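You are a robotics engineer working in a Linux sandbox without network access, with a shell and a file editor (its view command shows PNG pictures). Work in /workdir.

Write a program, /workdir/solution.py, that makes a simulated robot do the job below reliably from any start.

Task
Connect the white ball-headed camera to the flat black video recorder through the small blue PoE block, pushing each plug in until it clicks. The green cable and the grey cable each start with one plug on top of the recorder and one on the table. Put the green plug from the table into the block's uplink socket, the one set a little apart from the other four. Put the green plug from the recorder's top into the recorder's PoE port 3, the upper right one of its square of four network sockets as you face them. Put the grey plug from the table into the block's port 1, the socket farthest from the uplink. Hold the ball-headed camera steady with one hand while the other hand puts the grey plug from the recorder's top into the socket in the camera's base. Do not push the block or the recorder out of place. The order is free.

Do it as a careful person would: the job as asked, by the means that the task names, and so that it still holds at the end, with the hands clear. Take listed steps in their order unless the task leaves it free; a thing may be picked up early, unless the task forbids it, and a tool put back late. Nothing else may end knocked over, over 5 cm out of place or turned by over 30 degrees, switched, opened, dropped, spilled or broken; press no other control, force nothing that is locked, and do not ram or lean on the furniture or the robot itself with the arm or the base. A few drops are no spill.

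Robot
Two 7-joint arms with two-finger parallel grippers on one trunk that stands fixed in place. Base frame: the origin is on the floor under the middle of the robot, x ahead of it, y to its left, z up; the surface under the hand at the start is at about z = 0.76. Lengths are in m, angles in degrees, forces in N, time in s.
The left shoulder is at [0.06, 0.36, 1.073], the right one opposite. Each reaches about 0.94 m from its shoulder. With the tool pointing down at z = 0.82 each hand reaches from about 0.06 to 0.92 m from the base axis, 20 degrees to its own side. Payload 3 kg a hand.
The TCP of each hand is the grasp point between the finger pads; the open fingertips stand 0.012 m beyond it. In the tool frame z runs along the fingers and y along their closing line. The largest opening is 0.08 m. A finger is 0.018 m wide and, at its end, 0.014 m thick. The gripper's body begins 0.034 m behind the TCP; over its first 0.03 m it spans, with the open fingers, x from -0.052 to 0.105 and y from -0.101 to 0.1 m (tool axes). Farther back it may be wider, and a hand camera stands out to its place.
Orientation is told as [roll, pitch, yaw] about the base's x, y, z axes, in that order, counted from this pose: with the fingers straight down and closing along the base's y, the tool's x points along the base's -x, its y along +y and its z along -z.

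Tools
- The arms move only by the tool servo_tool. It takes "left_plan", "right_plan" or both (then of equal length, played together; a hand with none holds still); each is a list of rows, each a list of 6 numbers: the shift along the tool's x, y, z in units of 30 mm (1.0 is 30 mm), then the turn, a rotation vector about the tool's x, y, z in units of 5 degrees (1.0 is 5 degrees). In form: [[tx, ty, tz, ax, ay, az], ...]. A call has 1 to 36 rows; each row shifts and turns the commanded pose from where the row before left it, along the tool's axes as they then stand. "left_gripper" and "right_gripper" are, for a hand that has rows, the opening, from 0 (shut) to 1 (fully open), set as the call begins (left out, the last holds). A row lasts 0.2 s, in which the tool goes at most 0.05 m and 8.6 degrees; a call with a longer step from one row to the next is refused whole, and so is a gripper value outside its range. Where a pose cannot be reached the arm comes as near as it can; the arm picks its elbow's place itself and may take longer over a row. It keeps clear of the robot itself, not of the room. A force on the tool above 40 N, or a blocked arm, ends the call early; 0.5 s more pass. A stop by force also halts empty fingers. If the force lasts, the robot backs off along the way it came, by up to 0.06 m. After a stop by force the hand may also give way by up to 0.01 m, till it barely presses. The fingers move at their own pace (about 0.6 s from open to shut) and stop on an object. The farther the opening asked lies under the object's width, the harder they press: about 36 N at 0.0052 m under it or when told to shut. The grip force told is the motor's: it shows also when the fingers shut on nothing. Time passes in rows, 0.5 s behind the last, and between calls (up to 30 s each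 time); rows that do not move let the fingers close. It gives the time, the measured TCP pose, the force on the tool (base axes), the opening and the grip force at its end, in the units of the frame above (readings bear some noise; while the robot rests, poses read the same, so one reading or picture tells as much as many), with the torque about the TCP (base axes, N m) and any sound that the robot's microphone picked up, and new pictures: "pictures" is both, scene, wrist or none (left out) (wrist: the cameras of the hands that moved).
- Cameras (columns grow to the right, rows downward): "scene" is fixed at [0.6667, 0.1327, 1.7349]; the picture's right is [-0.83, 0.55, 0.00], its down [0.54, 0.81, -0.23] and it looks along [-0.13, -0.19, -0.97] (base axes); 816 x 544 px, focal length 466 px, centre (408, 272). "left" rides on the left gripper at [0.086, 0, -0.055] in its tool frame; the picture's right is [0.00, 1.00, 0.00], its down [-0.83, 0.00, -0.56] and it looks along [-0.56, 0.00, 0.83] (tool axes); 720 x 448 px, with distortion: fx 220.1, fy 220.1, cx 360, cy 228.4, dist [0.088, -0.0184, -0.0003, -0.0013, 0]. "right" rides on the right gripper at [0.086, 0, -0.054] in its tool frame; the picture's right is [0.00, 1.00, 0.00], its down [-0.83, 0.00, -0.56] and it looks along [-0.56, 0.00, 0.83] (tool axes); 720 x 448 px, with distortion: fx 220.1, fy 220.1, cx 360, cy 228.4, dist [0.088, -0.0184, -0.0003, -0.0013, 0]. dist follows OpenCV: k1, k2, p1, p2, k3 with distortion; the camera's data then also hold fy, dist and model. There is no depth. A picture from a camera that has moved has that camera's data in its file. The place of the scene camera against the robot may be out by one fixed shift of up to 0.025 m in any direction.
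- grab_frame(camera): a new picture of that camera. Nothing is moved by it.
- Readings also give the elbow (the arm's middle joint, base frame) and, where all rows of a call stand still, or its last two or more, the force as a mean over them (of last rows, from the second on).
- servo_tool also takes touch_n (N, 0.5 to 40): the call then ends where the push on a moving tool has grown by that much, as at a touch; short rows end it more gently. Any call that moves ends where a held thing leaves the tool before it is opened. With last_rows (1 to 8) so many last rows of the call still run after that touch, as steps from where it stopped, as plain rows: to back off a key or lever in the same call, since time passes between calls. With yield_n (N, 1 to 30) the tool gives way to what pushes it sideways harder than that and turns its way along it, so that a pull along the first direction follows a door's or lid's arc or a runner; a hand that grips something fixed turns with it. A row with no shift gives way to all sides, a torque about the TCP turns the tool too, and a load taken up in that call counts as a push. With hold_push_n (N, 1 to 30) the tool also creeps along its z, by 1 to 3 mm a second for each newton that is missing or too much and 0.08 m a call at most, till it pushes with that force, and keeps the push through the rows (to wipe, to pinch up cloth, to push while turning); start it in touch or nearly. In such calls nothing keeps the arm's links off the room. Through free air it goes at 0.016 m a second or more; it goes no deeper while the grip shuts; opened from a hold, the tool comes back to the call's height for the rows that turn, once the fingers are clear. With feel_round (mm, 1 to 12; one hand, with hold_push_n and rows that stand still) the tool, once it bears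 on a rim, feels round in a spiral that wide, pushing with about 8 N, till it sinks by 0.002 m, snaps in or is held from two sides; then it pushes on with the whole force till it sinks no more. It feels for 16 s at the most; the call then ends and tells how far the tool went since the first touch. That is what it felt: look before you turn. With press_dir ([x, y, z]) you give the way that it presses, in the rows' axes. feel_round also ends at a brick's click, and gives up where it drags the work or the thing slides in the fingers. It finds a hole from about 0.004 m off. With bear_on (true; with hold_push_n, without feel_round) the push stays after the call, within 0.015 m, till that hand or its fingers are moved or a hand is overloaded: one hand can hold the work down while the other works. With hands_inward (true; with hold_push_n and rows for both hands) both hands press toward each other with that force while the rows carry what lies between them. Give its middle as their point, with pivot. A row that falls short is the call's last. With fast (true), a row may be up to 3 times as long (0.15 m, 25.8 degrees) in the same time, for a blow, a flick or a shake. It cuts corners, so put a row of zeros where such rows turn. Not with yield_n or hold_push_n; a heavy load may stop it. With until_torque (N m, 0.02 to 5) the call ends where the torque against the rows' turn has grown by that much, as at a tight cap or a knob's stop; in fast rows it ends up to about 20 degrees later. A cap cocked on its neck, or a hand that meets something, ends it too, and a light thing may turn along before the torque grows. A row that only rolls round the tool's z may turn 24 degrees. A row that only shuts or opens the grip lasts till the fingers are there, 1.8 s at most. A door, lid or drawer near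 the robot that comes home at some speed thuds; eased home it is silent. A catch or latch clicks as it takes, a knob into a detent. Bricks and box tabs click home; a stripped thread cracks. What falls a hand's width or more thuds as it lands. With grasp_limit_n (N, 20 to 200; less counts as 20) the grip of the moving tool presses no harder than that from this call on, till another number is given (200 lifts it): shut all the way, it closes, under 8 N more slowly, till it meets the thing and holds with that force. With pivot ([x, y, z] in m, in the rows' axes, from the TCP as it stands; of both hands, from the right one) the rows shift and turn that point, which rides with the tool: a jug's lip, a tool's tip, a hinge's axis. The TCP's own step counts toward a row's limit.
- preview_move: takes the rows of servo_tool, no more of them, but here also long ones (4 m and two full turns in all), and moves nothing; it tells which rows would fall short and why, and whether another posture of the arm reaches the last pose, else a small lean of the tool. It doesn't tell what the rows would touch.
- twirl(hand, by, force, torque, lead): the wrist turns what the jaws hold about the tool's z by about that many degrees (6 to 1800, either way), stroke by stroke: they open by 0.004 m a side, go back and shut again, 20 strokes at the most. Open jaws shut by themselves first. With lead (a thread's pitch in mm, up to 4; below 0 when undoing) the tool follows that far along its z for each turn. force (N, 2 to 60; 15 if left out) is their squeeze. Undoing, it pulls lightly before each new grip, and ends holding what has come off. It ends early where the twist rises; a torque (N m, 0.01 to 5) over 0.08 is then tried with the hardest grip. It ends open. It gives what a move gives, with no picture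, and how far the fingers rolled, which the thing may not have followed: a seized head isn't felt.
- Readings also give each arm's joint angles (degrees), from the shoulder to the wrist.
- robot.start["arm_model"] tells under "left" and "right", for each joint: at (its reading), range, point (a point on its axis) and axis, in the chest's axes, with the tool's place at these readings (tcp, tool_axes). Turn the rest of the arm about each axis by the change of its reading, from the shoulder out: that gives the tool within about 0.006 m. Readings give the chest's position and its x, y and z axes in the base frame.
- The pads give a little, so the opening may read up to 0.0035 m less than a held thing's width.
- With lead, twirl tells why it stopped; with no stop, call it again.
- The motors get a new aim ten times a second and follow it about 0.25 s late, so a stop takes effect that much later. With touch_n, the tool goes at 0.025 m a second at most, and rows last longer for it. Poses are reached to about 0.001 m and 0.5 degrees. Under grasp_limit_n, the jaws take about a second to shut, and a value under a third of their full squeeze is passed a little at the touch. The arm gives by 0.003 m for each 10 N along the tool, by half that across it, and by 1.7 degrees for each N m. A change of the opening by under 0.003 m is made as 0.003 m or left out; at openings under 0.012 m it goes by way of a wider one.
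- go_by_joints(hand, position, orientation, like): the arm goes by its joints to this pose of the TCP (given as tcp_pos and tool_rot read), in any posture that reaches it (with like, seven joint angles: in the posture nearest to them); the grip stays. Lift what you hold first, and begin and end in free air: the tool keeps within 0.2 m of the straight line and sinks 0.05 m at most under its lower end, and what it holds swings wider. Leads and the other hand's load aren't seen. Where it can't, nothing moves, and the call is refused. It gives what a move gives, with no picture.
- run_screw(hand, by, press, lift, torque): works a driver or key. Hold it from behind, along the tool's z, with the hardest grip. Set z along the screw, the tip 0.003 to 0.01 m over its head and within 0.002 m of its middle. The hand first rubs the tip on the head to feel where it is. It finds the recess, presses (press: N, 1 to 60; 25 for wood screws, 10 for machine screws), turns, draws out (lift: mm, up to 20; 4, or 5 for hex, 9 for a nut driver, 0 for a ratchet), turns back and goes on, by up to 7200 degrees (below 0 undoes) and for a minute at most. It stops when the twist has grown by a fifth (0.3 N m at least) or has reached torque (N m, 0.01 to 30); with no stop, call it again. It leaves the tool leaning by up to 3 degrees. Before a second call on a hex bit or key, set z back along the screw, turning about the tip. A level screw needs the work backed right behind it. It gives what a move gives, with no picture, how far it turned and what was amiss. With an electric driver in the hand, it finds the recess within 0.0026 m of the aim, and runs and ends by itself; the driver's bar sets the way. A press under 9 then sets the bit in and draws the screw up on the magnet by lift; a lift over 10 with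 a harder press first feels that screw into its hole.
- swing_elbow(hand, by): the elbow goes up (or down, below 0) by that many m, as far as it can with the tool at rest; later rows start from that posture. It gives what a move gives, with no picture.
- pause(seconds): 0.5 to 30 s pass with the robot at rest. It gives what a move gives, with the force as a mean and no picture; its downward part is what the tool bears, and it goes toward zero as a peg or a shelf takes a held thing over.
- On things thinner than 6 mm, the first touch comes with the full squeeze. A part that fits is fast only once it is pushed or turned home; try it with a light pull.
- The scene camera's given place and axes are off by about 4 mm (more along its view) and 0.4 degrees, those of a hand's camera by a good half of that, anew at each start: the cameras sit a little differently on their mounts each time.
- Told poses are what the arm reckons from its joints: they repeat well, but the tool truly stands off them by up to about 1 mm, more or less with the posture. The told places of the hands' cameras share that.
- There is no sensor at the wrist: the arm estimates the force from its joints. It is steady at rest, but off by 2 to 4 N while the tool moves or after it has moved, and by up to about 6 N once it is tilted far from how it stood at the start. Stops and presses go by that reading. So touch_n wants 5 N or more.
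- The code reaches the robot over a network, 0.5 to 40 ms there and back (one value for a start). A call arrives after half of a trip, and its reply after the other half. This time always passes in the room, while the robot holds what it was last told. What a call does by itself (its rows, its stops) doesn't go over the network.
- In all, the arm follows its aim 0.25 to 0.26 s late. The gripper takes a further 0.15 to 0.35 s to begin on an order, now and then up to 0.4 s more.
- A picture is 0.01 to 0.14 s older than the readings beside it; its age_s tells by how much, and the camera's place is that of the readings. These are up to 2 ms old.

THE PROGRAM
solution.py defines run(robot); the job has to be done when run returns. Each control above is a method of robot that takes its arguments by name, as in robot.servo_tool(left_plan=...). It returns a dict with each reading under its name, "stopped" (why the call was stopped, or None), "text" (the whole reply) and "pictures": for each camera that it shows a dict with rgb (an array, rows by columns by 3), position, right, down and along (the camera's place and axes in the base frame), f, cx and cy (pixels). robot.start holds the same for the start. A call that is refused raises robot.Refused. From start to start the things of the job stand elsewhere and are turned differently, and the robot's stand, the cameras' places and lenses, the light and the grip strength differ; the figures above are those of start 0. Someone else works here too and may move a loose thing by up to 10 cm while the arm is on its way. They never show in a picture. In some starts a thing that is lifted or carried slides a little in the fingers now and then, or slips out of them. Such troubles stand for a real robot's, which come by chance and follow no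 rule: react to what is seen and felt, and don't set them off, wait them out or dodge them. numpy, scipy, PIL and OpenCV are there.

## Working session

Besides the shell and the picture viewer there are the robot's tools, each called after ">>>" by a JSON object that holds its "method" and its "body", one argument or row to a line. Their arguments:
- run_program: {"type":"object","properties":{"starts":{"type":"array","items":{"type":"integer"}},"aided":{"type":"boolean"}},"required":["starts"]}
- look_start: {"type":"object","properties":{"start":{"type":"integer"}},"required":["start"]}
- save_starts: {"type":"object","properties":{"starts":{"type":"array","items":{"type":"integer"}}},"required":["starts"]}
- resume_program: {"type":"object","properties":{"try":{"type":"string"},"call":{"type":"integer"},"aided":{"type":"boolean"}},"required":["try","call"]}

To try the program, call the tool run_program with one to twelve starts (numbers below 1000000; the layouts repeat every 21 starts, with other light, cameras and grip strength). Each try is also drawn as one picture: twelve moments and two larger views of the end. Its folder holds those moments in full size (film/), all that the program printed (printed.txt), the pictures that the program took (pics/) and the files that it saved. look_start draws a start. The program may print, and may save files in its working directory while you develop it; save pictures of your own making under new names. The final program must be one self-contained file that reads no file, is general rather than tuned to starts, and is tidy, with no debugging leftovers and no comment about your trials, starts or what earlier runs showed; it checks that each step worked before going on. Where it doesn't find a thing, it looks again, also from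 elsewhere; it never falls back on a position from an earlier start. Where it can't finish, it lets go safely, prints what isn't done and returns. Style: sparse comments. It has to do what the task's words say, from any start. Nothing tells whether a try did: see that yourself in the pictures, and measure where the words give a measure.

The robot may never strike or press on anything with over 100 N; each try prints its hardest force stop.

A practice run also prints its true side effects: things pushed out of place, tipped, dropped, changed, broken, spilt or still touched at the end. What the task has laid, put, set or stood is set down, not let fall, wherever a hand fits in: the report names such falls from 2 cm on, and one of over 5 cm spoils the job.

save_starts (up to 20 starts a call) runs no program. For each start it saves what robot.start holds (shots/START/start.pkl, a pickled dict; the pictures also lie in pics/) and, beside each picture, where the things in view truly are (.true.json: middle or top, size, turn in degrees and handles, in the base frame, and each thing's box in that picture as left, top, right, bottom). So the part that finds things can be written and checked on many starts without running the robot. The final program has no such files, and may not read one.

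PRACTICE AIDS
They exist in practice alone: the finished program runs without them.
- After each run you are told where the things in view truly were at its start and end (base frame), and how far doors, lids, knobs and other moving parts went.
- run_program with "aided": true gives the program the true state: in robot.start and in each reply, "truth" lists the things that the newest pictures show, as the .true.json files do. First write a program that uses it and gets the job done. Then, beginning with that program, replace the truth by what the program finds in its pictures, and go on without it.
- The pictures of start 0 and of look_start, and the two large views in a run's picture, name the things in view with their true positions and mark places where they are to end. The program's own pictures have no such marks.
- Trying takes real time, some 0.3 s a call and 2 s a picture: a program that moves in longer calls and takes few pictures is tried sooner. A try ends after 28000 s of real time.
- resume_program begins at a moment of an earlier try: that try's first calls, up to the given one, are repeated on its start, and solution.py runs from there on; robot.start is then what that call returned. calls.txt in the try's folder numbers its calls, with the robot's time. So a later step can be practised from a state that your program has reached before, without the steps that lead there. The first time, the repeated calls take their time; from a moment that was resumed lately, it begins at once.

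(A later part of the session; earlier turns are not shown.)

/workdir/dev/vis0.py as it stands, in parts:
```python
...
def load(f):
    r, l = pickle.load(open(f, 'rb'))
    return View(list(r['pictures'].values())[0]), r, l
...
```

>>> {"method": "run_program", "body": {
  "starts": [8,17,1,4,0,9],
  "aided": true
}}

```text
start 8: the program ran to its end; ended at 41 s after 52 calls; force stops 1, the hardest at 40 N; side effects: none; picture: runs/007_start8/film.png
truly, at the start (base frame, m): second green network plug middle [0.72, 0.13, 0.765], turned -90.0 degrees; poe block uplink port middle [0.843, 0.159, 0.774], turned -90.0 degrees; first green network plug middle [0.692, -0.356, 0.813], turned -55.0 degrees; third poe port middle [0.625, -0.294, 0.791], turned -55.0 degrees; second grey network plug middle [0.69, 0.24, 0.765], turned -90.0 degrees; first poe block port middle [0.843, 0.249, 0.774], turned -90.0 degrees; turret camera middle [0.625, -0.01, 0.776], turned -163.0 degrees; first grey network plug middle [0.67, -0.23, 0.812], turned -90.0 degrees; turret camera network port middle [0.612, 0.033, 0.771], turned -163.0 degrees; first grey network plug latch middle [0.683, -0.23, 0.816], turned to -0.0 degrees (shut 0.0, open 8.0); first green network plug latch middle [0.702, -0.348, 0.819], turned to -0.0 degrees (shut 0.0, open 8.0); grey network cable middle [0.556, -0.192, 0.769]; camera adapter lead middle [0.582, 0.327, 0.771]; second grey network plug latch middle [0.704, 0.24, 0.77], turned to -0.0 degrees (shut 0.0, open 8.0); camera power plug middle [0.67, 0.34, 0.765], turned 180.0 degrees; green network cable middle [0.762, -0.181, 0.789]
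truly, at the end (base frame, m): second green network plug middle [0.72, 0.13, 0.765], turned -90.0 degrees; poe block uplink port middle [0.843, 0.159, 0.774], turned -90.0 degrees; first green network plug middle [0.691, -0.356, 0.813], turned -55.0 degrees; second grey network plug middle [0.69, 0.239, 0.765], turned -101.0 degrees; first poe block port middle [0.843, 0.249, 0.774], turned -90.0 degrees; turret camera middle [0.625, -0.01, 0.776], turned -163.0 degrees; first grey network plug middle [0.67, -0.23, 0.812], turned -90.0 degrees; turret camera head middle [0.627, -0.017, 0.817], turned to -0.0 degrees (shut 0.0, open 60.0); second blue network plug latch middle [0.811, 0.02, 0.77], turned to -0.0 degrees (shut 0.0, open 8.0); second blue network plug middle [0.825, 0.02, 0.765], turned 90.0 degrees; second green network plug latch middle [0.733, 0.13, 0.77], turned to -0.0 degrees (shut 0.0, open 8.0); first blue network plug latch middle [0.811, 0.1, 0.77], turned to -0.0 degrees (shut 0.0, open 8.0); green network cable middle [0.761, -0.179, 0.789]; shut-down key middle [0.842, -0.12, 0.785], slid to -0.0 (shut 0.0, open 0.002); first blue network plug middle [0.825, 0.1, 0.765], turned 90.0 degrees; camera adapter lead middle [0.582, 0.327, 0.771]
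truly, parts that move: first grey network plug latch turns from 0 (shut) to 8 (open) degrees: -0 at the start, -0 to -0 on the way, -0 at the end; first green network plug latch turns from 0 (shut) to 8 (open) degrees: -0 at the start, -0 to -0 on the way, -0 at the end; second grey network plug latch turns from 0 (shut) to 8 (open) degrees: -0 at the start, -0 to -0 on the way, -0 at the end; second green network plug latch turns from 0 (shut) to 8 (open) degrees: -0 at the start, -0 to -0 on the way, -0 at the end; turret camera head turns from 0 (shut) to 60 (open) degrees: -0 at the start, -0 to -0 on the way, -0 at the end; first blue network plug latch turns from 0 (shut) to 8 (open) degrees: -0 at the start, -0 to -0 on the way, -0 at the end; second blue network plug latch turns from 0 (shut) to 8 (open) degrees: -0 at the start, -0 to -0 on the way, -0 at the end; recorder power switch turns from -12 (shut) to 12 (open) degrees: -12 at the start, -12 to -12 on the way, -12 at the end
.7  0.2 -0.3] 0.3 F [0.7, 0.8, 1.9] w 0.0125  
  REL b5 [-5.5 -0.2 11.4] -90.0 89 0.0125
go left t 13.4 want [0.7835 0.249  0.7829] err [-0.1  0.1  0.2] 0.2 F [0.9, 0.6, 1.8] w 0.0125  
  REL b6 [-4.7 -1.1 11.7] -90.0 90 0.0125
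go left t 14.3 want [0.8025 0.249  0.7829] err [-0.3 -0.3  0.9] 0.2 F [-0.5, 0.5, -0.2] w 0.0125  
  REL b7 [-5.  -0.7 11.5] -90.0 89 0.0125
go left t 16.7 want [0.6835 0.24   0.7779] err [ 0.  -0.1  0.6] 0.2 F [-0.4, 0.9, 1.3] w 0.0125  
  REL b8 [-4.5  0.1 12.1] -90.0 89 0.0125
go left t 18.3 want [0.6835 0.24   0.7779] err [-0.1 -0.4  0.3] 0.2 F [-0.4, 1.0, 1.4] w 0.0235  
go left t 19.2 want [0.6835 0.24   0.8579] err [ 0.2 -0.3 -0.2] 0.2 F [0.8, 0.5, -0.8] w 0.0235  
go left t 21.1 want [0.55 0.3  1.  ] err [0.1 0.4 0. ] 0.1 F [0.4, -0.3, 1.0] w 0.0235  
go right t 22.6 want [ 0.584  -0.3227  0.861 ] err [-1.1  1.   1.2] 0.1 F [0.2, -0.1, -0.5] w 0.08  
go right t 23.8 want [ 0.692 -0.356  0.893] err [-0.5 -0.1 -0.1] 0.4 F [-1.7, -0.5, -0.5] w 0.08  
  REL c0 [-1.  -0.3 79.9] -55.0 94 0.08
go right t 24.8 want [ 0.7084 -0.3445  0.848 ] err [-0.5 -0.1  0. ] 0.2 F [-0.8, -1.0, -0.4] w 0.08  
  REL c1 [19.4 -0.2 35.1] -55.0 94 0.08
go right t 26.4 want [ 0.6867 -0.3597  0.8226] err [-0.9  0.   0.4] 0.2 F [-0.7, -0.7, -0.6] w 0.0322  
  REL c2 [-5.  -0.5 11.3] -55.0 94 0.0322
go right t 28.4 want [ 0.6867 -0.3597  0.8226] err [-0.9  0.   0.4] 0.3 F [-0.7, -0.7, -0.6] w 0.0125  
  REL c3 [-5.  -0.5 11.3] -55.0 94 0.0125
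go right t 30.8 want [ 0.564  -0.3367  0.8526] err [-0.6 -0.4  0.3] 0.2 F [1.0, -0.1, -1.2] w 0.0125  
  REL c4 [-4.7  0.2 11.1] -55.0 94 0.0125
go right t 31.7 want [ 0.5845 -0.3224  0.8216] err [-0.2 -0.1  0.3] 0.3 F [-0.6, -1.1, 0.3] w 0.0125  
  REL c5 [-4.5 -0.4 11.1] -55.0 94 0.0125
go right t 32.7 want [ 0.5763 -0.3281  0.7996] err [-0.4  0.2  0.5] 0.3 F [0.9, -0.4, 0.1] w 0.0125  
  REL c6 [-4.2  0.3 11.2] -55.0 94 0.0125
go right t 33.7 want [ 0.5918 -0.3172  0.7996] err [-0.3 -0.1 -0.2] 0.3 F [-1.0, -0.6, -0.4] w 0.0125  
  REL c7 [-4.7  0.4 11.6] -55.0 94 0.0125
go right t 36.2 want [ 0.6867 -0.3597  0.8256] err [0.1 0.4 1.3] 0.3 F [-0.3, -1.3, -0.6] w 0.0125  
  REL c8 [-4.5  0.6 11.1] -55.0 94 0.0125
go right t 37.8 want [ 0.6867 -0.3597  0.8256] err [-0.8 -0.1  0.5] 0.3 F [-0.3, -1.0, -0.6] w 0.0235  
go right t 38.7 want [ 0.6867 -0.3597  0.9056] err [-0.8  0.5  0.2] 0.3 F [-0.4, -0.9, -1.7] w 0.0235  
go right t 41.4 want [ 0.695 -0.01   0.926] err [ 0.3  0.2 -1.1] 0.4 F [-1.1, -0.5, -0.7] w 0.0798

start 17: the program ran to its end; ended at 60 s after 72 calls; force stops 0; side effects: none; picture: runs/007_start17/film.png
truly, at the start (base frame, m): second green network plug middle [0.72, 0.18, 0.765], turned -90.0 degrees; poe block uplink port middle [0.843, 0.209, 0.774], turned -90.0 degrees; first green network plug middle [0.692, -0.306, 0.813], turned -55.0 degrees; third poe port middle [0.625, -0.244, 0.791], turned -55.0 degrees; second grey network plug middle [0.69, 0.29, 0.765], turned -90.0 degrees; first poe block port middle [0.843, 0.299, 0.774], turned -90.0 degrees; turret camera middle [0.61, 0.02, 0.776], turned -90.0 degrees; first grey network plug middle [0.67, -0.18, 0.812], turned -90.0 degrees; turret camera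 network port middle [0.566, 0.02, 0.771], turned -90.0 degrees; first green network plug latch middle [0.702, -0.298, 0.818], turned to -0.0 degrees (shut 0.0, open 8.0); first grey network plug latch middle [0.683, -0.18, 0.816], turned to -0.0 degrees (shut 0.0, open 8.0); green network cable middle [0.759, -0.128, 0.79]; alarm input terminal block middle [0.743, -0.443, 0.791], turned -55.0 degrees; video recorder middle [0.804, -0.276, 0.783], turned -55.0 degrees; recorder poe adapter lead middle [0.541, 0.367, 0.765]; alarm output terminal block middle [0.743, -0.443, 0.777], turned -55.0 degrees
truly, at the end (base frame, m): second green network plug middle [0.72, 0.18, 0.765], turned -90.0 degrees; poe block uplink port middle [0.843, 0.209, 0.774], turned -90.0 degrees; first green network plug middle [0.69, -0.306, 0.813], turned -55.0 degrees; second grey network plug middle [0.69, 0.29, 0.765], turned -91.0 degrees; first poe block port middle [0.843, 0.299, 0.774], turned -90.0 degrees; turret camera middle [0.61, 0.02, 0.776], turned -90.0 degrees; first grey network plug middle [0.666, -0.178, 0.812], turned -125.0 degrees; first grey network plug latch middle [0.677, -0.186, 0.817], turned to -0.0 degrees (shut 0.0, open 8.0); first green network plug latch middle [0.701, -0.298, 0.819], turned to -0.0 degrees (shut 0.0, open 8.0); green network cable middle [0.758, -0.127, 0.79]; video recorder middle [0.804, -0.276, 0.783], turned -55.0 degrees; turret camera head middle [0.617, 0.02, 0.817], turned to -0.0 degrees (shut 0.0, open 60.0); grey network cable middle [0.622, 0.002, 0.768]; camera adapter lead middle [0.59, 0.373, 0.771]; recorder poe adapter lead middle [0.541, 0.367, 0.765]; recorder poe power plug middle [0.5, 0.41, 0.765], turned 180.0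 degrees
truly, parts that move: first green network plug latch turns from 0 (shut) to 8 (open) degrees: -0 at the start, -0 to -0 on the way, -0 at the end; first grey network plug latch turns from 0 (shut) to 8 (open) degrees: -0 at the start, -0 to -0 on the way, -0 at the end; second grey network plug latch turns from 0 (shut) to 8 (open) degrees: -0 at the start, -0 to -0 on the way, -0 at the end; second green network plug latch turns from 0 (shut) to 8 (open) degrees: -0 at the start, -0 to -0 on the way, -0 at the end; turret camera head turns from 0 (shut) to 60 (open) degrees: -0 at the start, -0 to -0 on the way, -0 at the end; first blue network plug latch turns from 0 (shut) to 8 (open) degrees: -0 at the start, -0 to -0 on the way, -0 at the end; second blue network plug latch turns from 0 (shut) to 8 (open) degrees: -0 at the start, -0 to -0 on the way, -0 at the end; recorder power switch turns from -12 (shut) to 12 (open) degrees: -12 at the start, -12 to -12 on the way, -12 at the end
ight t 30.4 want [ 0.564  -0.2867  0.8526] err [0.1 0.8 0.4] 0.1 F [0.4, 0.2, -1.1] w 0.0125  
  REL c4 [-5.  -0.2 10.3] -55.0 94 0.0125
go right t 31.4 want [ 0.5845 -0.2724  0.8216] err [-0.8  0.8 -0.2] 0.1 F [0.8, -1.4, 1.1] w 0.0125  
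  REL c5 [-4.3 -0.1 10.5] -55.0 94 0.0125
go right t 32.3 want [ 0.5763 -0.2781  0.7996] err [-0.4  0.3  0.2] 0.2 F [1.0, -1.6, 2.0] w 0.0125  
  REL c6 [-4.4  0.2  9.9] -55.0 94 0.0125
go right t 33.2 want [ 0.5918 -0.2672  0.7996] err [-0.3  0.  -0.2] 0.1 F [-1.0, -0.7, 0.7] w 0.0125  
  REL c7 [-4.8  0.3 10.6] -55.0 94 0.0125
go right t 35.9 want [ 0.6857 -0.3097  0.8256] err [ 0.   1.  -0.1] 0.1 F [-0.5, -0.9, 1.1] w 0.0125  
  REL c8 [-4.3 -0.  10.6] -55.0 94 0.0125
go right t 37.5 want [ 0.6857 -0.3097  0.8256] err [-0.1  0.9  0.1] 0.1 F [-0.5, -0.7, 1.5] w 0.0235  
go right t 38.4 want [ 0.6857 -0.3097  0.9056] err [-0.7  0.   0.2] 0.1 F [-0.4, -0.6, -0.8] w 0.0235  
go right t 41.1 want [0.68  0.02  0.926] err [-1.   0.9 -0.4] 0.2 F [0.0, -0.4, 1.3] w 0.0798  
go right t 42.8 want [ 0.67  -0.18   0.892] err [-0.8  0.9 -0.1] 0.1 F [0.7, -0.2, -0.5] w 0.0798  
  REL d0 [-0.8 -1.  79.9] -90.0 89 0.0798
go right t 43.8 want [ 0.69  -0.18   0.847] err [-0.5  1.1 -0.6] 0.2 F [-0.5, 0.0, -1.0] w 0.0798  
  REL d1 [19.4 -1.1 34.5] -90.0 89 0.0798
go right t 45.6 want [ 0.6635 -0.18    0.8222] err [-0.5  0.4 -0.2] 0.3 F [0.2, 0.0, 0.1] w 0.0318  
  REL d2 [-3.5 -0.4 11.7] -90.0 89 0.0318
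go right t 47.4 want [ 0.6635 -0.18    0.8222] err [-0.4  0.4 -0.2] 0.3 F [0.2, 0.1, 0.2] w 0.0125  
  REL d3 [-3.5 -0.4 11.6] -90.0 89 0.0125
go right t 51.1 want [0.4915 0.02   0.8522] err [-0.9  0.4 -0.7] 0.4 F [2.6, -0.6, 0.7] w 0.0125  
  REL d4 [-3.8 -0.3 12.3] -90.0 89 0.0125
go right t 52.2 want [0.5165 0.02   0.8022] err [-0.4  1.2  0.1] 0.3 F [1.0, -1.7, 1.6] w 0.0125  
  REL d5 [-3.3 -0.2 11.9] -90.0 89 0.0125
go right t 53.2 want [0.5065 0.02   0.7802] err [-0.7  0.8 -0.2] 0.3 F [1.0, -1.6, 1.3] w 0.0125  
  REL d6 [-3.7  0.2 11.7] -90.0 89 0.0125
go right t 54.1 want [0.5255 0.02   0.7802] err [-1.2  1.4 -0.1] 0.2 F [1.6, -0.2, 0.3] w 0.0125  
  REL d7 [-3.2 -0.4 11.7] -90.0 89 0.0125
go right t 57.8 want [ 0.6635 -0.18    0.8252] err [-0.5  1.4 -0.2] 0.3 F [1.0, 0.0, 1.2] w 0.0125  
  REL d8 [-3.5 -0.4 11.7] -90.0 89 0.0125
go right t 59.4 want [ 0.6635 -0.18    0.8252] err [-0.6  1.3 -0.1] 0.3 F [0.9, -0.1, 1.5] w 0.0245  
go right t 60.3 want [ 0.6635 -0.18    0.9052] err [-0.7  1.2 -0.2] 0.3 F [2.1, -1.2, -0.8] w 0.0245

start 1: the program ran to its end; ended at 41 s after 52 calls; force stops 0; side effects: none; picture: runs/007_start1/film.png
truly, at the start (base frame, m): second green network plug middle [0.72, 0.13, 0.765], turned -90.0 degrees; poe block uplink port middle [0.843, 0.159, 0.774], turned -90.0 degrees; first green network plug middle [0.691, -0.356, 0.813], turned -55.0 degrees; third poe port middle [0.625, -0.294, 0.791], turned -55.0 degrees; second grey network plug middle [0.69, 0.24, 0.765], turned -90.0 degrees; first poe block port middle [0.843, 0.249, 0.774], turned -90.0 degrees; turret camera middle [0.604, -0.022, 0.776], turned 85.0 degrees; first grey network plug middle [0.67, -0.23, 0.812], turned -91.0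 degrees; recorder poe adapter lead middle [0.541, 0.317, 0.765]; camera adapter lead middle [0.588, 0.32, 0.771]; grey network cable middle [0.593, -0.192, 0.78]; first grey network plug latch middle [0.683, -0.23, 0.817], turned to -0.0 degrees (shut 0.0, open 8.0); recorder poe power plug middle [0.5, 0.36, 0.765], turned 180.0 degrees; first green network plug latch middle [0.702, -0.348, 0.819], turned to -0.0 degrees (shut 0.0, open 8.0); turret camera head middle [0.597, -0.021, 0.817], turned to -0.0 degrees (shut 0.0, open 60.0); second grey network plug latch middle [0.704, 0.24, 0.77], turned to -0.0 degrees (shut 0.0, open 8.0)
truly, at the end (base frame, m): second green network plug middle [0.72, 0.13, 0.765], turned -90.0 degrees; poe block uplink port middle [0.843, 0.159, 0.774], turned -90.0 degrees; first green network plug middle [0.691, -0.356, 0.813], turned -55.0 degrees; second grey network plug middle [0.692, 0.246, 0.765], turned -86.0 degrees; first poe block port middle [0.843, 0.249, 0.774], turned -90.0 degrees; turret camera middle [0.604, -0.022, 0.776], turned 85.0 degrees; first grey network plug middle [0.669, -0.23, 0.812], turned -92.0 degrees; turret camera head middle [0.597, -0.021, 0.817], turned to -0.0 degrees (shut 0.0, open 60.0); second blue network plug latch middle [0.811, 0.02, 0.77], turned to -0.0 degrees (shut 0.0, open 8.0); second blue network plug middle [0.825, 0.02, 0.765], turned 90.0 degrees; second green network plug latch middle [0.733, 0.13, 0.77], turned to -0.0 degrees (shut 0.0, open 8.0); green network cable middle [0.761, -0.178, 0.789]; camera adapter lead middle [0.588, 0.32, 0.771]; first grey network plug latch middle [0.682, -0.23, 0.817], turned to -0.0 degrees (shut 0.0, open 8.0); recorder poe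 adapter lead middle [0.541, 0.317, 0.765]; grey network cable middle [0.6, -0.189, 0.776]
truly, parts that move: first grey network plug latch turns from 0 (shut) to 8 (open) degrees: -0 at the start, -0 to -0 on the way, -0 at the end; first green network plug latch turns from 0 (shut) to 8 (open) degrees: -0 at the start, -0 to -0 on the way, -0 at the end; turret camera head turns from 0 (shut) to 60 (open) degrees: -0 at the start, -0 to -0 on the way, -0 at the end; second grey network plug latch turns from 0 (shut) to 8 (open) degrees: -0 at the start, -0 to -0 on the way, -0 at the end; second green network plug latch turns from 0 (shut) to 8 (open) degrees: -0 at the start, -0 to -0 on the way, -0 at the end; first blue network plug latch turns from 0 (shut) to 8 (open) degrees: -0 at the start, -0 to -0 on the way, -0 at the end; second blue network plug latch turns from 0 (shut) to 8 (open) degrees: -0 at the start, -0 to -0 on the way, -0 at the end; first left outlet switch turns from -12 (shut) to 12 (open) degrees: 12 at the start, 12 to 12 on the way, 12 at the end
[-0.6 -0.3  0.6] 0.2 F [0.4, 2.4, 1.2] w 0.0124  
  REL b5 [-4.1  0.3 12. ] -90.0 89 0.0124
go left t 14.1 want [0.7835 0.249  0.7829] err [-0.2 -0.1  0.5] 0.2 F [1.6, 1.0, 2.4] w 0.0124  
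  REL b6 [-4.7  0.1 12.1] -90.0 89 0.0124
go left t 15.1 want [0.8025 0.249  0.7829] err [-0.4  0.1  0.1] 0.2 F [-1.4, 0.8, 1.8] w 0.0124  
  REL b7 [-4.  -0.1 11.5] -90.0 89 0.0124
go left t 17.5 want [0.6835 0.24   0.7779] err [-0.4  0.2 -0. ] 0.0 F [1.6, 1.1, 0.5] w 0.0124  
  REL b8 [-4.1 -0.2 11.3] -90.0 89 0.0124
go left t 18.8 want [0.6835 0.24   0.7779] err [-0.3  0.2  0.1] 0.0 F [1.2, 1.2, 0.6] w 0.0246  
go left t 19.7 want [0.6835 0.24   0.8579] err [ 0.1  0.4 -0. ] 0.0 F [1.6, -0.1, 1.6] w 0.0246  
go left t 21.5 want [0.55 0.3  1.  ] err [-0.1 -0.5 -0.4] 0.3 F [1.0, 0.6, 1.5] w 0.0246  
go right t 23.0 want [ 0.584  -0.3227  0.861 ] err [-0.5  0.3  1. ] 0.5 F [-0.9, -0.4, 0.3] w 0.0799  
go right t 24.1 want [ 0.691 -0.356  0.893] err [ 0.6 -0.4  0.3] 0.1 F [1.6, -1.6, 0.1] w 0.0799  
  REL c0 [ 0.3  0.5 80.3] -55.0 95 0.0799
go right t 25.1 want [ 0.7074 -0.3445  0.848 ] err [0.  0.1 0. ] 0.3 F [-1.9, -0.8, -1.6] w 0.0799  
  REL c1 [20.2 -0.1 34.9] -55.0 95 0.0799
go right t 26.3 want [ 0.6857 -0.3597  0.8226] err [0.1 0.  0.4] 0.4 F [-2.0, -1.1, -1.8] w 0.0324  
  REL c2 [-4.1  0.1 11.1] -55.0 95 0.0324
go right t 28.2 want [ 0.6857 -0.3597  0.8226] err [0.2 0.3 0.2] 0.3 F [-2.0, -1.6, -1.4] w 0.0124  
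  REL c3 [-4.7 -0.7 11. ] -55.0 95 0.0124
go right t 30.6 want [ 0.564  -0.3367  0.8526] err [-0.4 -0.1 -0.3] 0.4 F [0.1, -0.8, -1.1] w 0.0124  
  REL c4 [-3.7 -0.7 11.3] -55.0 95 0.0124
go right t 31.6 want [ 0.5845 -0.3224  0.8216] err [-0.4 -0.1  0.2] 0.3 F [-2.1, -0.8, -0.9] w 0.0124  
  REL c5 [-4.6 -0.5 11. ] -55.0 95 0.0124
go right t 32.5 want [ 0.5763 -0.3281  0.7996] err [-0.4  0.6 -0.1] 0.4 F [-2.2, -1.4, -1.7] w 0.0124  
  REL c6 [-4.9 -0.6 10.8] -55.0 95 0.0124
go right t 33.5 want [ 0.5918 -0.3172  0.7996] err [-0.7  0.5 -0.3] 0.4 F [-2.1, -0.4, 0.5] w 0.0124  
  REL c7 [-4.6 -0.3 11.5] -55.0 94 0.0124
go right t 36.0 want [ 0.6857 -0.3597  0.8256] err [-0.3  1.   0.2] 0.4 F [-1.0, 1.0, 0.8] w 0.0124  
  REL c8 [-3.9 -0.9 10.9] -55.0 95 0.0124
go right t 37.6 want [ 0.6857 -0.3597  0.8256] err [-0.4  0.9  0.1] 0.4 F [-0.5, 0.8, 0.2] w 0.0246  
go right t 38.5 want [ 0.6857 -0.3597  0.9056] err [-0.8  0.4 -0.6] 0.2 F [-0.2, -0.7, -2.3] w 0.0246  
go right t 41.2 want [ 0.674 -0.022  0.926] err [-0.3  0.6 -0.8] 0.4 F [0.5, -1.0, 0.7] w 0.0799

start 4: the program ran to its end; ended at 61 s after 72 calls; force stops 0; side effects: none; picture: runs/007_start4/film.png
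truly, at the start (base frame, m): second green network plug middle [0.82, 0.18, 0.765], turned -90.0 degrees; poe block uplink port middle [0.943, 0.209, 0.774], turned -90.0 degrees; first green network plug middle [0.792, -0.306, 0.813], turned -55.0 degrees; third poe port middle [0.725, -0.244, 0.791], turned -55.0 degrees; second grey network plug middle [0.79, 0.29, 0.765], turned -90.0 degrees; first poe block port middle [0.943, 0.299, 0.774], turned -90.0 degrees; turret camera middle [0.71, 0.02, 0.776], turned -90.0 degrees; first grey network plug middle [0.77, -0.18, 0.812], turned -90.0 degrees; turret camera network port middle [0.666, 0.02, 0.771], turned -90.0 degrees; first grey network plug latch middle [0.784, -0.18, 0.816], turned to -0.0 degrees (shut 0.0, open 8.0); recorder poe adapter lead middle [0.641, 0.368, 0.765]; recorder poe power plug middle [0.6, 0.41, 0.765], turned 180.0 degrees; camera adapter lead middle [0.69, 0.373, 0.771]; first green network plug latch middle [0.802, -0.298, 0.818], turned to -0.0 degrees (shut 0.0, open 8.0); turret camera head middle [0.717, 0.02, 0.817], turned to -0.0 degrees (shut 0.0, open 60.0); grey network cable middle [0.72, 0.0, 0.768]
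truly, at the end (base frame, m): second green network plug middle [0.82, 0.18, 0.765], turned -90.0 degrees; poe block uplink port middle [0.943, 0.209, 0.774], turned -90.0 degrees; first green network plug middle [0.792, -0.307, 0.813], turned -55.0 degrees; second grey network plug middle [0.79, 0.289, 0.765], turned -91.0 degrees; first poe block port middle [0.943, 0.299, 0.774], turned -90.0 degrees; turret camera middle [0.71, 0.02, 0.776], turned -90.0 degrees; first grey network plug middle [0.765, -0.18, 0.812], turned -128.0 degrees; first grey network plug latch middle [0.776, -0.188, 0.817], turned to -0.0 degrees (shut 0.0, open 8.0); first green network plug latch middle [0.802, -0.299, 0.819], turned to -0.0 degrees (shut 0.0, open 8.0); green network cable middle [0.858, -0.127, 0.79]; video recorder middle [0.904, -0.276, 0.783], turned -55.0 degrees; turret camera head middle [0.717, 0.02, 0.817], turned to -0.0 degrees (shut 0.0, open 60.0); grey network cable middle [0.722, 0.002, 0.768]; shut-down key middle [0.942, -0.069, 0.785], slid to -0.0 (shut 0.0, open 0.002); recorder poe adapter lead middle [0.641, 0.368, 0.765]; recorder poe power plug middle [0.6, 0.41, 0.765], turned 180.0 degrees
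truly, parts that move: first grey network plug latch turns from 0 (shut) to 8 (open) degrees: -0 at the start, -0 to -0 on the way, -0 at the end; first green network plug latch turns from 0 (shut) to 8 (open) degrees: -0 at the start, -0 to -0 on the way, -0 at the end; turret camera head turns from 0 (shut) to 60 (open) degrees: -0 at the start, -0 to -0 on the way, -0 at the end; second grey network plug latch turns from 0 (shut) to 8 (open) degrees: -0 at the start, -0 to -0 on the way, -0 at the end; second green network plug latch turns from 0 (shut) to 8 (open) degrees: -0 at the start, -0 to -0 on the way, -0 at the end; first blue network plug latch turns from 0 (shut) to 8 (open) degrees: -0 at the start, -0 to -0 on the way, -0 at the end; recorder power switch turns from -12 (shut) to 12 (open) degrees: -12 at the start, -12 to -12 on the way, -12 at the end; second blue network plug latch turns from 0 (shut) to 8 (open) degrees: -0 at the start, -0 to -0 on the way, -0 at the end
3
go right t 33.2 want [ 0.6763 -0.2781  0.7996] err [ 0.1 -0.5  0.3] 0.3 F [0.1, 1.7, 0.7] w 0.0123  
  REL c6 [-4.2 -0.3 12.1] -55.0 94 0.0123
go right t 34.1 want [ 0.6918 -0.2672  0.7996] err [ 0.1 -0.8 -0. ] 0.2 F [-0.5, -0.9, -0.9] w 0.0123  
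  REL c7 [-3.5 -0.5 11.6] -55.0 94 0.0123
go right t 36.6 want [ 0.7867 -0.3097  0.8256] err [0.3 0.2 1.2] 0.4 F [-0.2, 0.6, 0.6] w 0.0123  
  REL c8 [-3.7 -0.  11.9] -55.0 94 0.0123
go right t 38.0 want [ 0.7867 -0.3097  0.8256] err [-0.1  0.1  0.1] 0.3 F [0.0, 0.8, -0.5] w 0.0244  
go right t 39.0 want [ 0.7867 -0.3097  0.9056] err [0.  0.2 0.5] 0.3 F [-0.1, 1.5, 0.7] w 0.0244  
go right t 42.0 want [0.78  0.02  0.926] err [-6.2 -7.5  0. ] 0.0 F [0.8, -0.5, 0.2] w 0.08  
t: 42.0
left_tcp_pos: [0.5499, 0.2996, 1.0004]
left_tool_rot: [0.1, -0.2, 0.2]
left_force: [0.1, -0.6, 0.5]
left_moment: [0.16, -0.15, -0.24]
left_width: 0.0244
left_grasp_force: 0.2
left_joint angles: [6.9, -4.1, 0.1, 134.6, -0.2, 49.3, 7.4]
left_elbow: [0.1189, 0.3531, 1.394]
right_tcp_pos: [0.773
go right t 43.9 want [ 0.77  -0.18   0.892] err [-0.3  0.   0.3] 0.2 F [0.7, 0.0, 0.9] w 0.08  
  REL d0 [-0.2 -0.3 80.3] -90.0 89 0.08
go right t 44.8 want [ 0.79  -0.18   0.847] err [-0.4  0.2 -0.1] 0.0 F [1.8, 0.0, 1.5] w 0.08  
  REL d1 [19.6 -0.2 34.9] -90.0 89 0.08
go right t 46.2 want [ 0.7635 -0.18    0.8222] err [ 0.3 -0.4  0.7] 0.2 F [0.3, 0.7, 0.3] w 0.0322  
  REL d2 [-2.5  0.4 12.3] -90.0 89 0.0322
go right t 47.9 want [ 0.7635 -0.18    0.8222] err [ 0.4 -0.1 -0.4] 0.2 F [-0.4, 0.6, 1.0] w 0.0123  
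  REL d3 [-2.8  0.1 11.2] -91.0 89 0.0123
go right t 51.6 want [0.5915 0.02   0.8522] err [ 0.  -0.4 -0.4] 0.2 F [0.9, -1.0, 0.7] w 0.0123  
  REL d4 [-3.2  0.4 11.3] -91.0 89 0.0123
go right t 52.8 want [0.6165 0.02   0.8022] err [-0.3  0.1  0.6] 0.3 F [-1.2, 0.3, 0.0] w 0.0123  
  REL d5 [-3.4 -0.1 11.4] -91.0 89 0.0123
go right t 53.7 want [0.6065 0.02   0.7802] err [-0.3  0.2  0.4] 0.2 F [-0.4, -0.7, -0.2] w 0.0123  
  REL d6 [-2.6 -0.2 10.9] -91.0 89 0.0123
go right t 54.6 want [0.6255 0.02   0.7802] err [-0.9 -0.7 -0.1] 0.3 F [0.3, 0.0, 0.6] w 0.0123  
  REL d7 [-3.  -0.3 11.6] -91.0 89 0.0123
go right t 58.3 want [ 0.7635 -0.18    0.8252] err [-0.5  0.4 -0.1] 0.1 F [0.5, 0.5, -0.8] w 0.0123  
  REL d8 [-2.6 -0.4 11.5] -90.0 89 0.0123
go right t 59.6 want [ 0.7635 -0.18    0.8252] err [-0.1  0.2  0. ] 0.1 F [0.7, 1.3, -0.3] w 0.0244  
go right t 60.6 want [ 0.7635 -0.18    0.9052] err [-0.2  0.2  0.1] 0.1 F [1.0, 1.3, -0.6] w 0.0244

start 0: the program ran to its end; ended at 60 s after 72 calls; force stops 0; side effects: none; picture: runs/007_start0/film.png
truly, at the start (base frame, m): second green network plug middle [0.72, 0.13, 0.765], turned -90.0 degrees; poe block uplink port middle [0.843, 0.159, 0.774], turned -90.0 degrees; first green network plug middle [0.692, -0.356, 0.813], turned -55.0 degrees; third poe port middle [0.625, -0.294, 0.791], turned -55.0 degrees; second grey network plug middle [0.69, 0.24, 0.765], turned -90.0 degrees; first poe block port middle [0.843, 0.249, 0.774], turned -90.0 degrees; turret camera middle [0.616, -0.022, 0.776], turned -85.0 degrees; first grey network plug middle [0.67, -0.23, 0.812], turned -90.0 degrees; turret camera network port middle [0.572, -0.025, 0.771], turned -85.0 degrees; first grey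 network plug latch middle [0.684, -0.23, 0.816], turned to -0.0 degrees (shut 0.0, open 8.0); first green network plug latch middle [0.702, -0.348, 0.819], turned to -0.0 degrees (shut 0.0, open 8.0); grey network cable middle [0.56, -0.193, 0.772]; camera adapter lead middle [0.584, 0.321, 0.771]; recorder poe adapter lead middle [0.541, 0.318, 0.765]; green network cable middle [0.762, -0.18, 0.789]; recorder poe adapter middle [0.58, 0.474, 0.809], turned -90.0 degrees
truly, at the end (base frame, m): second green network plug middle [0.72, 0.13, 0.765], turned -90.0 degrees; poe block uplink port middle [0.843, 0.159, 0.774], turned -90.0 degrees; first green network plug middle [0.69, -0.356, 0.813], turned -55.0 degrees; second grey network plug middle [0.689, 0.238, 0.765], turned -94.0 degrees; first poe block port middle [0.843, 0.249, 0.774], turned -90.0 degrees; turret camera middle [0.616, -0.022, 0.776], turned -85.0 degrees; first grey network plug middle [0.669, -0.232, 0.814], turned -126.0 degrees; first grey network plug latch middle [0.679, -0.24, 0.82], turned to -0.0 degrees (shut 0.0, open 8.0); first green network plug latch middle [0.7, -0.349, 0.819], turned to -0.0 degrees (shut 0.0, open 8.0); green network cable middle [0.761, -0.178, 0.789]; grey network cable middle [0.539, -0.134, 0.772]; video recorder middle [0.804, -0.326, 0.783], turned -55.0 degrees; turret camera head middle [0.623, -0.021, 0.817], turned to -0.0 degrees (shut 0.0, open 60.0); camera adapter lead middle [0.584, 0.321, 0.77]; recorder poe adapter lead middle [0.541, 0.318, 0.765]; recorder poe adapter middle [0.58, 0.474, 0.809], turned -90.0 degrees
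truly, parts that move: first grey network plug latch turns from 0 (shut) to 8 (open) degrees: -0 at the start, -0 to -0 on the way, -0 at the end; first green network plug latch turns from 0 (shut) to 8 (open) degrees: -0 at the start, -0 to -0 on the way, -0 at the end; second grey network plug latch turns from 0 (shut) to 8 (open) degrees: -0 at the start, -0 to -0 on the way, -0 at the end; second green network plug latch turns from 0 (shut) to 8 (open) degrees: -0 at the start, -0 to -0 on the way, -0 at the end; turret camera head turns from 0 (shut) to 60 (open) degrees: -0 at the start, -0 to -0 on the way, -0 at the end; first blue network plug latch turns from 0 (shut) to 8 (open) degrees: -0 at the start, -0 to -0 on the way, -0 at the end; second blue network plug latch turns from 0 (shut) to 8 (open) degrees: -0 at the start, -0 to -0 on the way, -0 at the end; recorder power switch turns from -12 (shut) to 12 (open) degrees: -12 at the start, -12 to -12 on the way, -12 at the end
-0.3367  0.8526] err [ 0.4 -0.6  0.8] 0.3 F [1.2, 0.0, -1.6] w 0.0123  
  REL c4 [-2.3  0.7 12.2] -55.0 94 0.0123
go right t 31.7 want [ 0.5845 -0.3224  0.8216] err [ 0.3 -0.3  0.5] 0.3 F [-0.6, 0.5, 0.0] w 0.0123  
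  REL c5 [-3.1  0.6 12. ] -55.0 94 0.0123
go right t 32.7 want [ 0.5763 -0.3281  0.7996] err [-0.2 -0.6  0.2] 0.2 F [0.3, 0.7, -0.6] w 0.0123  
  REL c6 [-2.9  0.8 11.7] -55.0 94 0.0123
go right t 33.6 want [ 0.5918 -0.3172  0.7996] err [ 0.1 -0.4 -0.2] 0.2 F [-0.4, -0.7, -1.0] w 0.0123  
  REL c7 [-3.1  0.6 11.3] -55.0 94 0.0123
go right t 36.2 want [ 0.6867 -0.3597  0.8256] err [ 0.8 -0.2  1.3] 0.3 F [0.6, -0.3, -0.2] w 0.0123  
  REL c8 [-3.5  0.6 11.9] -55.0 94 0.0123
go right t 37.6 want [ 0.6867 -0.3597  0.8256] err [ 0.6 -0.4  0.2] 0.3 F [0.8, 0.0, -0.1] w 0.0243  
go right t 38.5 want [ 0.6867 -0.3597  0.9056] err [0.3 0.3 0.2] 0.3 F [0.0, -0.6, -1.9] w 0.0243  
go right t 41.2 want [ 0.686 -0.022  0.926] err [-0.5  0.3 -0.4] 0.3 F [0.7, -1.3, -2.3] w 0.0798  
go right t 43.0 want [ 0.67  -0.23   0.892] err [-0.6  0.3  0.2] 0.4 F [-0.2, -0.7, -1.2] w 0.0798  
  REL d0 [-0.6 -0.4 80.2] -90.0 89 0.0798
go right t 44.0 want [ 0.69  -0.23   0.847] err [-0.  -0.3  0.5] 0.3 F [-0.4, -0.4, -0.2] w 0.0798  
  REL d1 [19.9  0.5 35.5] -90.0 89 0.0798
go right t 45.8 want [ 0.6635 -0.23    0.8222] err [ 0.2 -0.1  0. ] 0.3 F [0.0, -0.6, -0.8] w 0.0325  
  REL d2 [-2.9  0.1 11.6] -90.0 89 0.0325
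go right t 47.6 want [ 0.6635 -0.23    0.8222] err [ 0.3 -0.2  0.1] 0.1 F [-0.1, -0.3, -1.1] w 0.0123  
  REL d3 [-2.7  0.2 11.7] -90.0 89 0.0123
go right t 51.2 want [ 0.4978 -0.0315  0.8522] err [ 0.8 -0.7 -0.5] 0.1 F [0.4, 0.2, -0.7] w 0.0122  
  REL d4 [-1.6  0.7 12.8] -85.0 115 0.0122
go right t 52.3 want [ 0.5227 -0.0293  0.8022] err [ 0.2  0.2 -0.4] 0.1 F [0.1, -0.2, 0.3] w 0.0122  
  REL d5 [-1.2 -0.3 12.8] -85.0 115 0.0122
go right t 53.3 want [ 0.5127 -0.0302  0.7802] err [3.  0.2 3.9] 0.4 F [6.8, -0.2, 7.2] w 0.0122  
  REL d6 [-1.3  0.5 13.2] -85.0 114 0.0122
go right t 54.3 want [ 0.5317 -0.0285  0.7802] err [-0.4 -0.4  0. ] 0.1 F [-3.8, 0.1, 0.1] w 0.0122  
  REL d7 [-0.8  0.5 13.1] -85.0 102 0.0122
go right t 57.9 want [ 0.6635 -0.23    0.8252] err [ 0.2 -0.5  0.1] 0.4 F [-6.0, -2.4, 7.5] w 0.0122  
  REL d8 [-1.2  0.5 13.3] -90.0 95 0.0122
go right t 59.4 want [ 0.6635 -0.23    0.8252] err [-0.1 -0.4 -0.7] 0.4 F [-0.1, -0.5, -1.1] w 0.0241  
go right t 60.3 want [ 0.6635 -0.23    0.9052] err [ 0.1 -0.2 -1.1] 0.4 F [0.4, 0.2, -1.6] w 0.0241

start 9: the program ran to its end; ended at 63 s after 72 calls; force stops 0; side effects: none; picture: runs/007_start9/film.png
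truly, at the start (base frame, m): second green network plug middle [0.77, 0.18, 0.765], turned -90.0 degrees; poe block uplink port middle [0.893, 0.209, 0.774], turned -90.0 degrees; first green network plug middle [0.742, -0.306, 0.813], turned -55.0 degrees; second grey network plug middle [0.74, 0.29, 0.765], turned -90.0 degrees; first poe block port middle [0.893, 0.299, 0.774], turned -90.0 degrees; turret camera middle [0.66, 0.02, 0.776], turned -90.0 degrees; first grey network plug middle [0.72, -0.18, 0.812], turned -90.0 degrees; turret camera network port middle [0.616, 0.02, 0.771], turned -90.0 degrees; recorder poe adapter lead middle [0.591, 0.367, 0.765]; camera adapter lead middle [0.64, 0.373, 0.771]; turret camera head middle [0.667, 0.02, 0.817], turned to -0.0 degrees (shut 0.0, open 60.0); recorder poe power plug middle [0.55, 0.41, 0.765], turned 180.0 degrees; first grey network plug latch middle [0.733, -0.18, 0.816], turned to -0.0 degrees (shut 0.0, open 8.0); camera power plug middle [0.72, 0.39, 0.765], turned 180.0 degrees; grey network cable middle [0.67, 0.0, 0.768]; recorder poe adapter middle [0.63, 0.524, 0.809], turned -90.0 degrees
truly, at the end (base frame, m): second green network plug middle [0.77, 0.18, 0.765], turned -90.0 degrees; poe block uplink port middle [0.893, 0.209, 0.774], turned -90.0 degrees; first green network plug middle [0.739, -0.307, 0.813], turned -55.0 degrees; second grey network plug middle [0.74, 0.29, 0.765], turned -91.0 degrees; first poe block port middle [0.893, 0.299, 0.774], turned -90.0 degrees; turret camera middle [0.66, 0.02, 0.776], turned -90.0 degrees; first grey network plug middle [0.716, -0.179, 0.812], turned -127.0 degrees; first grey network plug latch middle [0.726, -0.187, 0.817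], turned to -0.0 degrees (shut 0.0, open 8.0); first green network plug latch middle [0.749, -0.299, 0.819], turned to -0.0 degrees (shut 0.0, open 8.0); green network cable middle [0.808, -0.127, 0.79]; video recorder middle [0.854, -0.276, 0.783], turned -55.0 degrees; turret camera head middle [0.667, 0.02, 0.817], turned to -0.0 degrees (shut 0.0, open 60.0); grey network cable middle [0.672, 0.002, 0.768]; recorder poe adapter lead middle [0.591, 0.367, 0.765]; camera adapter lead middle [0.64, 0.373, 0.771]; alarm input terminal block middle [0.793, -0.443, 0.791], turned -55.0 degrees
truly, parts that move: turret camera head turns from 0 (shut) to 60 (open) degrees: -0 at the start, -0 to -0 on the way, -0 at the end; first grey network plug latch turns from 0 (shut) to 8 (open) degrees: -0 at the start, -0 to -0 on the way, -0 at the end; first green network plug latch turns from 0 (shut) to 8 (open) degrees: -0 at the start, -0 to -0 on the way, -0 at the end; second grey network plug latch turns from 0 (shut) to 8 (open) degrees: -0 at the start, -0 to -0 on the way, -0 at the end; second green network plug latch turns from 0 (shut) to 8 (open) degrees: -0 at the start, -0 to -0 on the way, -0 at the end; first blue network plug latch turns from 0 (shut) to 8 (open) degrees: -0 at the start, -0 to -0 on the way, -0 at the end; second blue network plug latch turns from 0 (shut) to 8 (open) degrees: -0 at the start, -0 to -0 on the way, -0 at the end; recorder power switch turns from -12 (shut) to 12 (open) degrees: -12 at the start, -12 to -12 on the way, -12 at the end
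o right t 31.7 want [ 0.614  -0.2867  0.8526] err [ 0.4  0.1 -0. ] 0.3 F [0.3, -3.1, -0.6] w 0.0125  
  REL c4 [-4.5 -0.3 10.8] -55.0 94 0.0125
go right t 32.6 want [ 0.6345 -0.2724  0.8216] err [ 0.2  0.6 -0. ] 0.3 F [-2.1, -2.8, 1.0] w 0.0125  
  REL c5 [-4.4  0.  10.7] -55.0 94 0.0125
go right t 33.6 want [ 0.6263 -0.2781  0.7996] err [0.  0.3 0.3] 0.3 F [-0.6, -1.2, -0.4] w 0.0125  
  REL c6 [-4.7 -0.2 11.1] -55.0 94 0.0125
go right t 34.5 want [ 0.6418 -0.2672  0.7996] err [-0.   0.2 -0.4] 0.3 F [-1.6, -2.2, -0.3] w 0.0125  
  REL c7 [-4.3  0.3 11.3] -55.0 94 0.0125
go right t 37.2 want [ 0.7357 -0.3097  0.8256] err [-0.1  0.3 -0.4] 0.3 F [1.6, -0.7, 1.2] w 0.0125  
  REL c8 [-4.1 -0.3 11.3] -55.0 94 0.0125
go right t 38.5 want [ 0.7357 -0.3097  0.8256] err [-0.3  0.3 -0.2] 0.2 F [1.7, -0.6, 1.7] w 0.0244  
go right t 39.4 want [ 0.7357 -0.3097  0.9056] err [ 0.3 -0.2 -0.7] 0.3 F [1.5, -0.5, -0.2] w 0.0244  
go right t 42.1 want [0.73  0.02  0.926] err [0.5 0.  0.2] 0.1 F [-0.9, -2.6, 0.7] w 0.08  
go right t 44.6 want [ 0.72  -0.18   0.892] err [-0.1  1.9 -0.2] 0.1 F [-1.5, 0.3, -1.8] w 0.08  
  REL d0 [ 0.  -1.9 79.8] -90.0 89 0.08
go right t 45.6 want [ 0.74  -0.18   0.847] err [ 0.   1.2 -0.1] 0.1 F [-0.5, 0.6, 0.9] w 0.08  
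  REL d1 [20.1 -1.2 34.9] -90.0 89 0.08
go right t 47.4 want [ 0.7135 -0.18    0.8222] err [ 0.3  2.  -0.2] 0.0 F [-0.9, -0.6, 1.3] w 0.0325  
  REL d2 [-2.8 -2.  11.4] -90.0 89 0.0325
go right t 49.2 want [ 0.7135 -0.18    0.8222] err [ 0.4  2.  -0.2] 0.1 F [-0.3, -1.2, 2.5] w 0.0125  
  REL d3 [-2.7  0.  11.4] -90.0 89 0.0125
go right t 53.6 want [0.5415 0.02   0.8522] err [ 0.   0.2 -0.8] 0.1 F [-1.4, 0.4, -3.2] w 0.0125  
  REL d4 [-3.  -0.2 11.9] -90.0 89 0.0125
go right t 54.8 want [0.5665 0.02   0.8022] err [-0.1  1.4 -0.7] 0.1 F [1.8, -1.0, -1.6] w 0.0125  
  REL d5 [-2.4 -0.4 10.8] -90.0 89 0.0125
go right t 55.7 want [0.5565 0.02   0.7802] err [-0.4  0.2 -0.5] 0.1 F [-0.7, -1.1, -0.8] w 0.0125  
  REL d6 [-2.6 -0.2 11. ] -90.0 89 0.0125
go right t 56.7 want [0.5755 0.02   0.7802] err [-0.5  0.6 -1. ] 0.1 F [-1.4, -1.3, -0.6] w 0.0125  
  REL d7 [-2.6 -0.6 11.5] -90.0 89 0.0125
go right t 60.4 want [ 0.7135 -0.18    0.8252] err [0.5 0.7 0.1] 0.1 F [-0.9, -1.2, -1.5] w 0.0125  
  REL d8 [-2.5 -0.7 11.7] -90.0 89 0.0125
go right t 61.9 want [ 0.7135 -0.18    0.8252] err [0.3 0.8 0.2] 0.1 F [-1.0, -1.3, -1.4] w 0.0244  
go right t 62.8 want [ 0.7135 -0.18    0.9052] err [-0.2  0.9 -0.8] 0.1 F [0.4, 0.4, -1.4] w 0.0244
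```

```bash
cd /workdir; ls -la --time-style=full-iso runs/007_start*/film.png runs/007_start*/s0.pkl | awk '{print $7,$9}'; head -14 runs/007_start8/printed.txt | cut -c1-170; for s in 8 17 1 4 0 9; do grep 'REL b[238]' runs/007_start$s/printed.txt | tr '\n' ' '; echo; done
```

```text
00:00:00.000000000 runs/007_start0/film.png
19:19:29.793883091 runs/007_start0/s0.pkl
00:00:00.000000000 runs/007_start1/film.png
19:19:28.790070125 runs/007_start1/s0.pkl
00:00:00.000000000 runs/007_start17/film.png
19:19:28.555137285 runs/007_start17/s0.pkl
00:00:00.000000000 runs/007_start4/film.png
19:20:00.268969053 runs/007_start4/s0.pkl
00:00:00.000000000 runs/007_start8/film.png
19:19:58.958795270 runs/007_start8/s0.pkl
00:00:00.000000000 runs/007_start9/film.png
19:19:28.172967518 runs/007_start9/s0.pkl
go left t 1.2 want [0.62 0.22 1.  ] err [-0.1 -0.4  0.9] 0.2 F [0.9, -0.3, 0.6] w 0.08  
go right t 2.1 want [ 0.62 -0.2   1.  ] err [-0.1  0.6  0.1] 0.4 F [0.6, -1.5, -0.7] w 0.08  
go left t 4.0 want [0.783 0.204 0.834] err [-0.2 -0.3  0.4] 0.1 F [-0.6, 0.8, 0.4] w 0.08  
go left t 5.3 want [0.69  0.24  0.845] err [-0.5 -0.1  0.2] 0.1 F [1.4, 0.9, 0.0] w 0.08  
  REL b0 [-0.4  0.1 80.2] -90.0 89 0.08
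go left t 6.3 want [0.71 0.24 0.8 ] err [-0.4  0.3  0.5] 0.1 F [-0.4, 0.7, 1.0] w 0.08  
  REL b1 [19.5 -0.3 35.5] -90.0 89 0.08
go left t 7.8 want [0.6835 0.24   0.7749] err [-1.   0.3 -0.2] 0.2 F [1.8, 1.1, 1.8] w 0.0315 stopped in row 3 (left hand): the force on the tool passed its limit at 40 N
  REL b2 [-4.8 -0.3 11.3] -90.0 89 0.0315
go left t 9.5 want [0.6825 0.2403 0.7747] err [-0.1  0.   0.1] 0.0 F [1.7, 1.3, 1.1] w 0.0125  
  REL b3 [-4.8 -0.3 11.4] -90.0 89 0.0125
go left t 11.5 want [0.7685 0.249  0.8129] err [ 0.  -0.2  0.2] 0.2 F [0.0, 0.8, 0.6] w 0.0125  
  REL b4 [-4.6 -0.8 11.7] -90.0 89 0.0125
go left t 12.4 want [0.7935 0.249  0.8049] err [-0.7  0.2 -0.3] 0.3 F [0.7, 0.8, 1.9] w 0.0125  
  REL b2 [-4.8 -0.3 11.3] -90.0 89 0.0315   REL b3 [-4.8 -0.3 11.4] -90.0 89 0.0125   REL b8 [-4.5  0.1 12.1] -90.0 89 0.0125 
  REL b2 [-4.  -0.8 11. ] -90.0 89 0.0323   REL b3 [-4.   0.2 11.1] -90.0 89 0.0125   REL b8 [-4.3 -0.4 11.2] -90.0 89 0.0125 
  REL b2 [-4.   0.3 11.5] -90.0 89 0.0324   REL b3 [-4.1  0.2 11.4] -90.0 89 0.0124   REL b8 [-4.1 -0.2 11.3] -90.0 89 0.0124 
  REL b2 [ 0.5  0.7 12.6] -90.0 89 0.0321   REL b3 [ 0.5 -0.3 12.7] -90.0 89 0.0123   REL b8 [ 0.5 -0.4 13.6] -90.0 89 0.0123 
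  REL b2 [-3.7  0.4 11.5] -90.0 89 0.0323   REL b3 [-4.7 -0.6 11.7] -90.0 90 0.0123   REL b8 [-4.9 -0.9 12. ] -90.0 89 0.0123 
  REL b2 [-3.9 -0.4 11.6] -90.0 89 0.0322   REL b3 [-3.9  0.6 11.6] -90.0 89 0.0125   REL b8 [-4.3 -0.4 11.7] -90.0 89 0.0125 
```

```bash
cd /workdir; cat > dev/tile2.py <<'E'
import pickle,sys,cv2,numpy as np
items=sys.argv[1].split(','); x,y,w,h=map(int,sys.argv[2:6]); s=float(sys.argv[6]); nc=int(sys.argv[7])
ims=[]
for n in items:
    r,l=pickle.load(open(f'runs/{n}.pkl','rb'))
    im=list(r['pictures'].values())[0]['rgb'][y:y+h,x:x+w,::-1]
    im=(255*(im/255.)**.8).astype(np.uint8)
    ims.append(cv2.resize(im,None,fx=s,fy=s,interpolation=cv2.INTER_CUBIC if s>1 else cv2.INTER_AREA)[::-1,::-1])
while len(ims)%nc: ims.append(0*ims[0])
cv2.imwrite('view/a.png',np.vstack([np.hstack(ims[i:i+nc]) for i in range(0,len(ims),nc)]))
E
python3 dev/tile2.py 007_start8/b7,007_start17/b7,007_start4/b7,007_start8/c7,007_start17/c7,007_start1/c7,007_start17/d7,007_start0/d3,007_start0/d4,007_start0/d7 320 255 80 105 4 5
```

```text
(no output)
```

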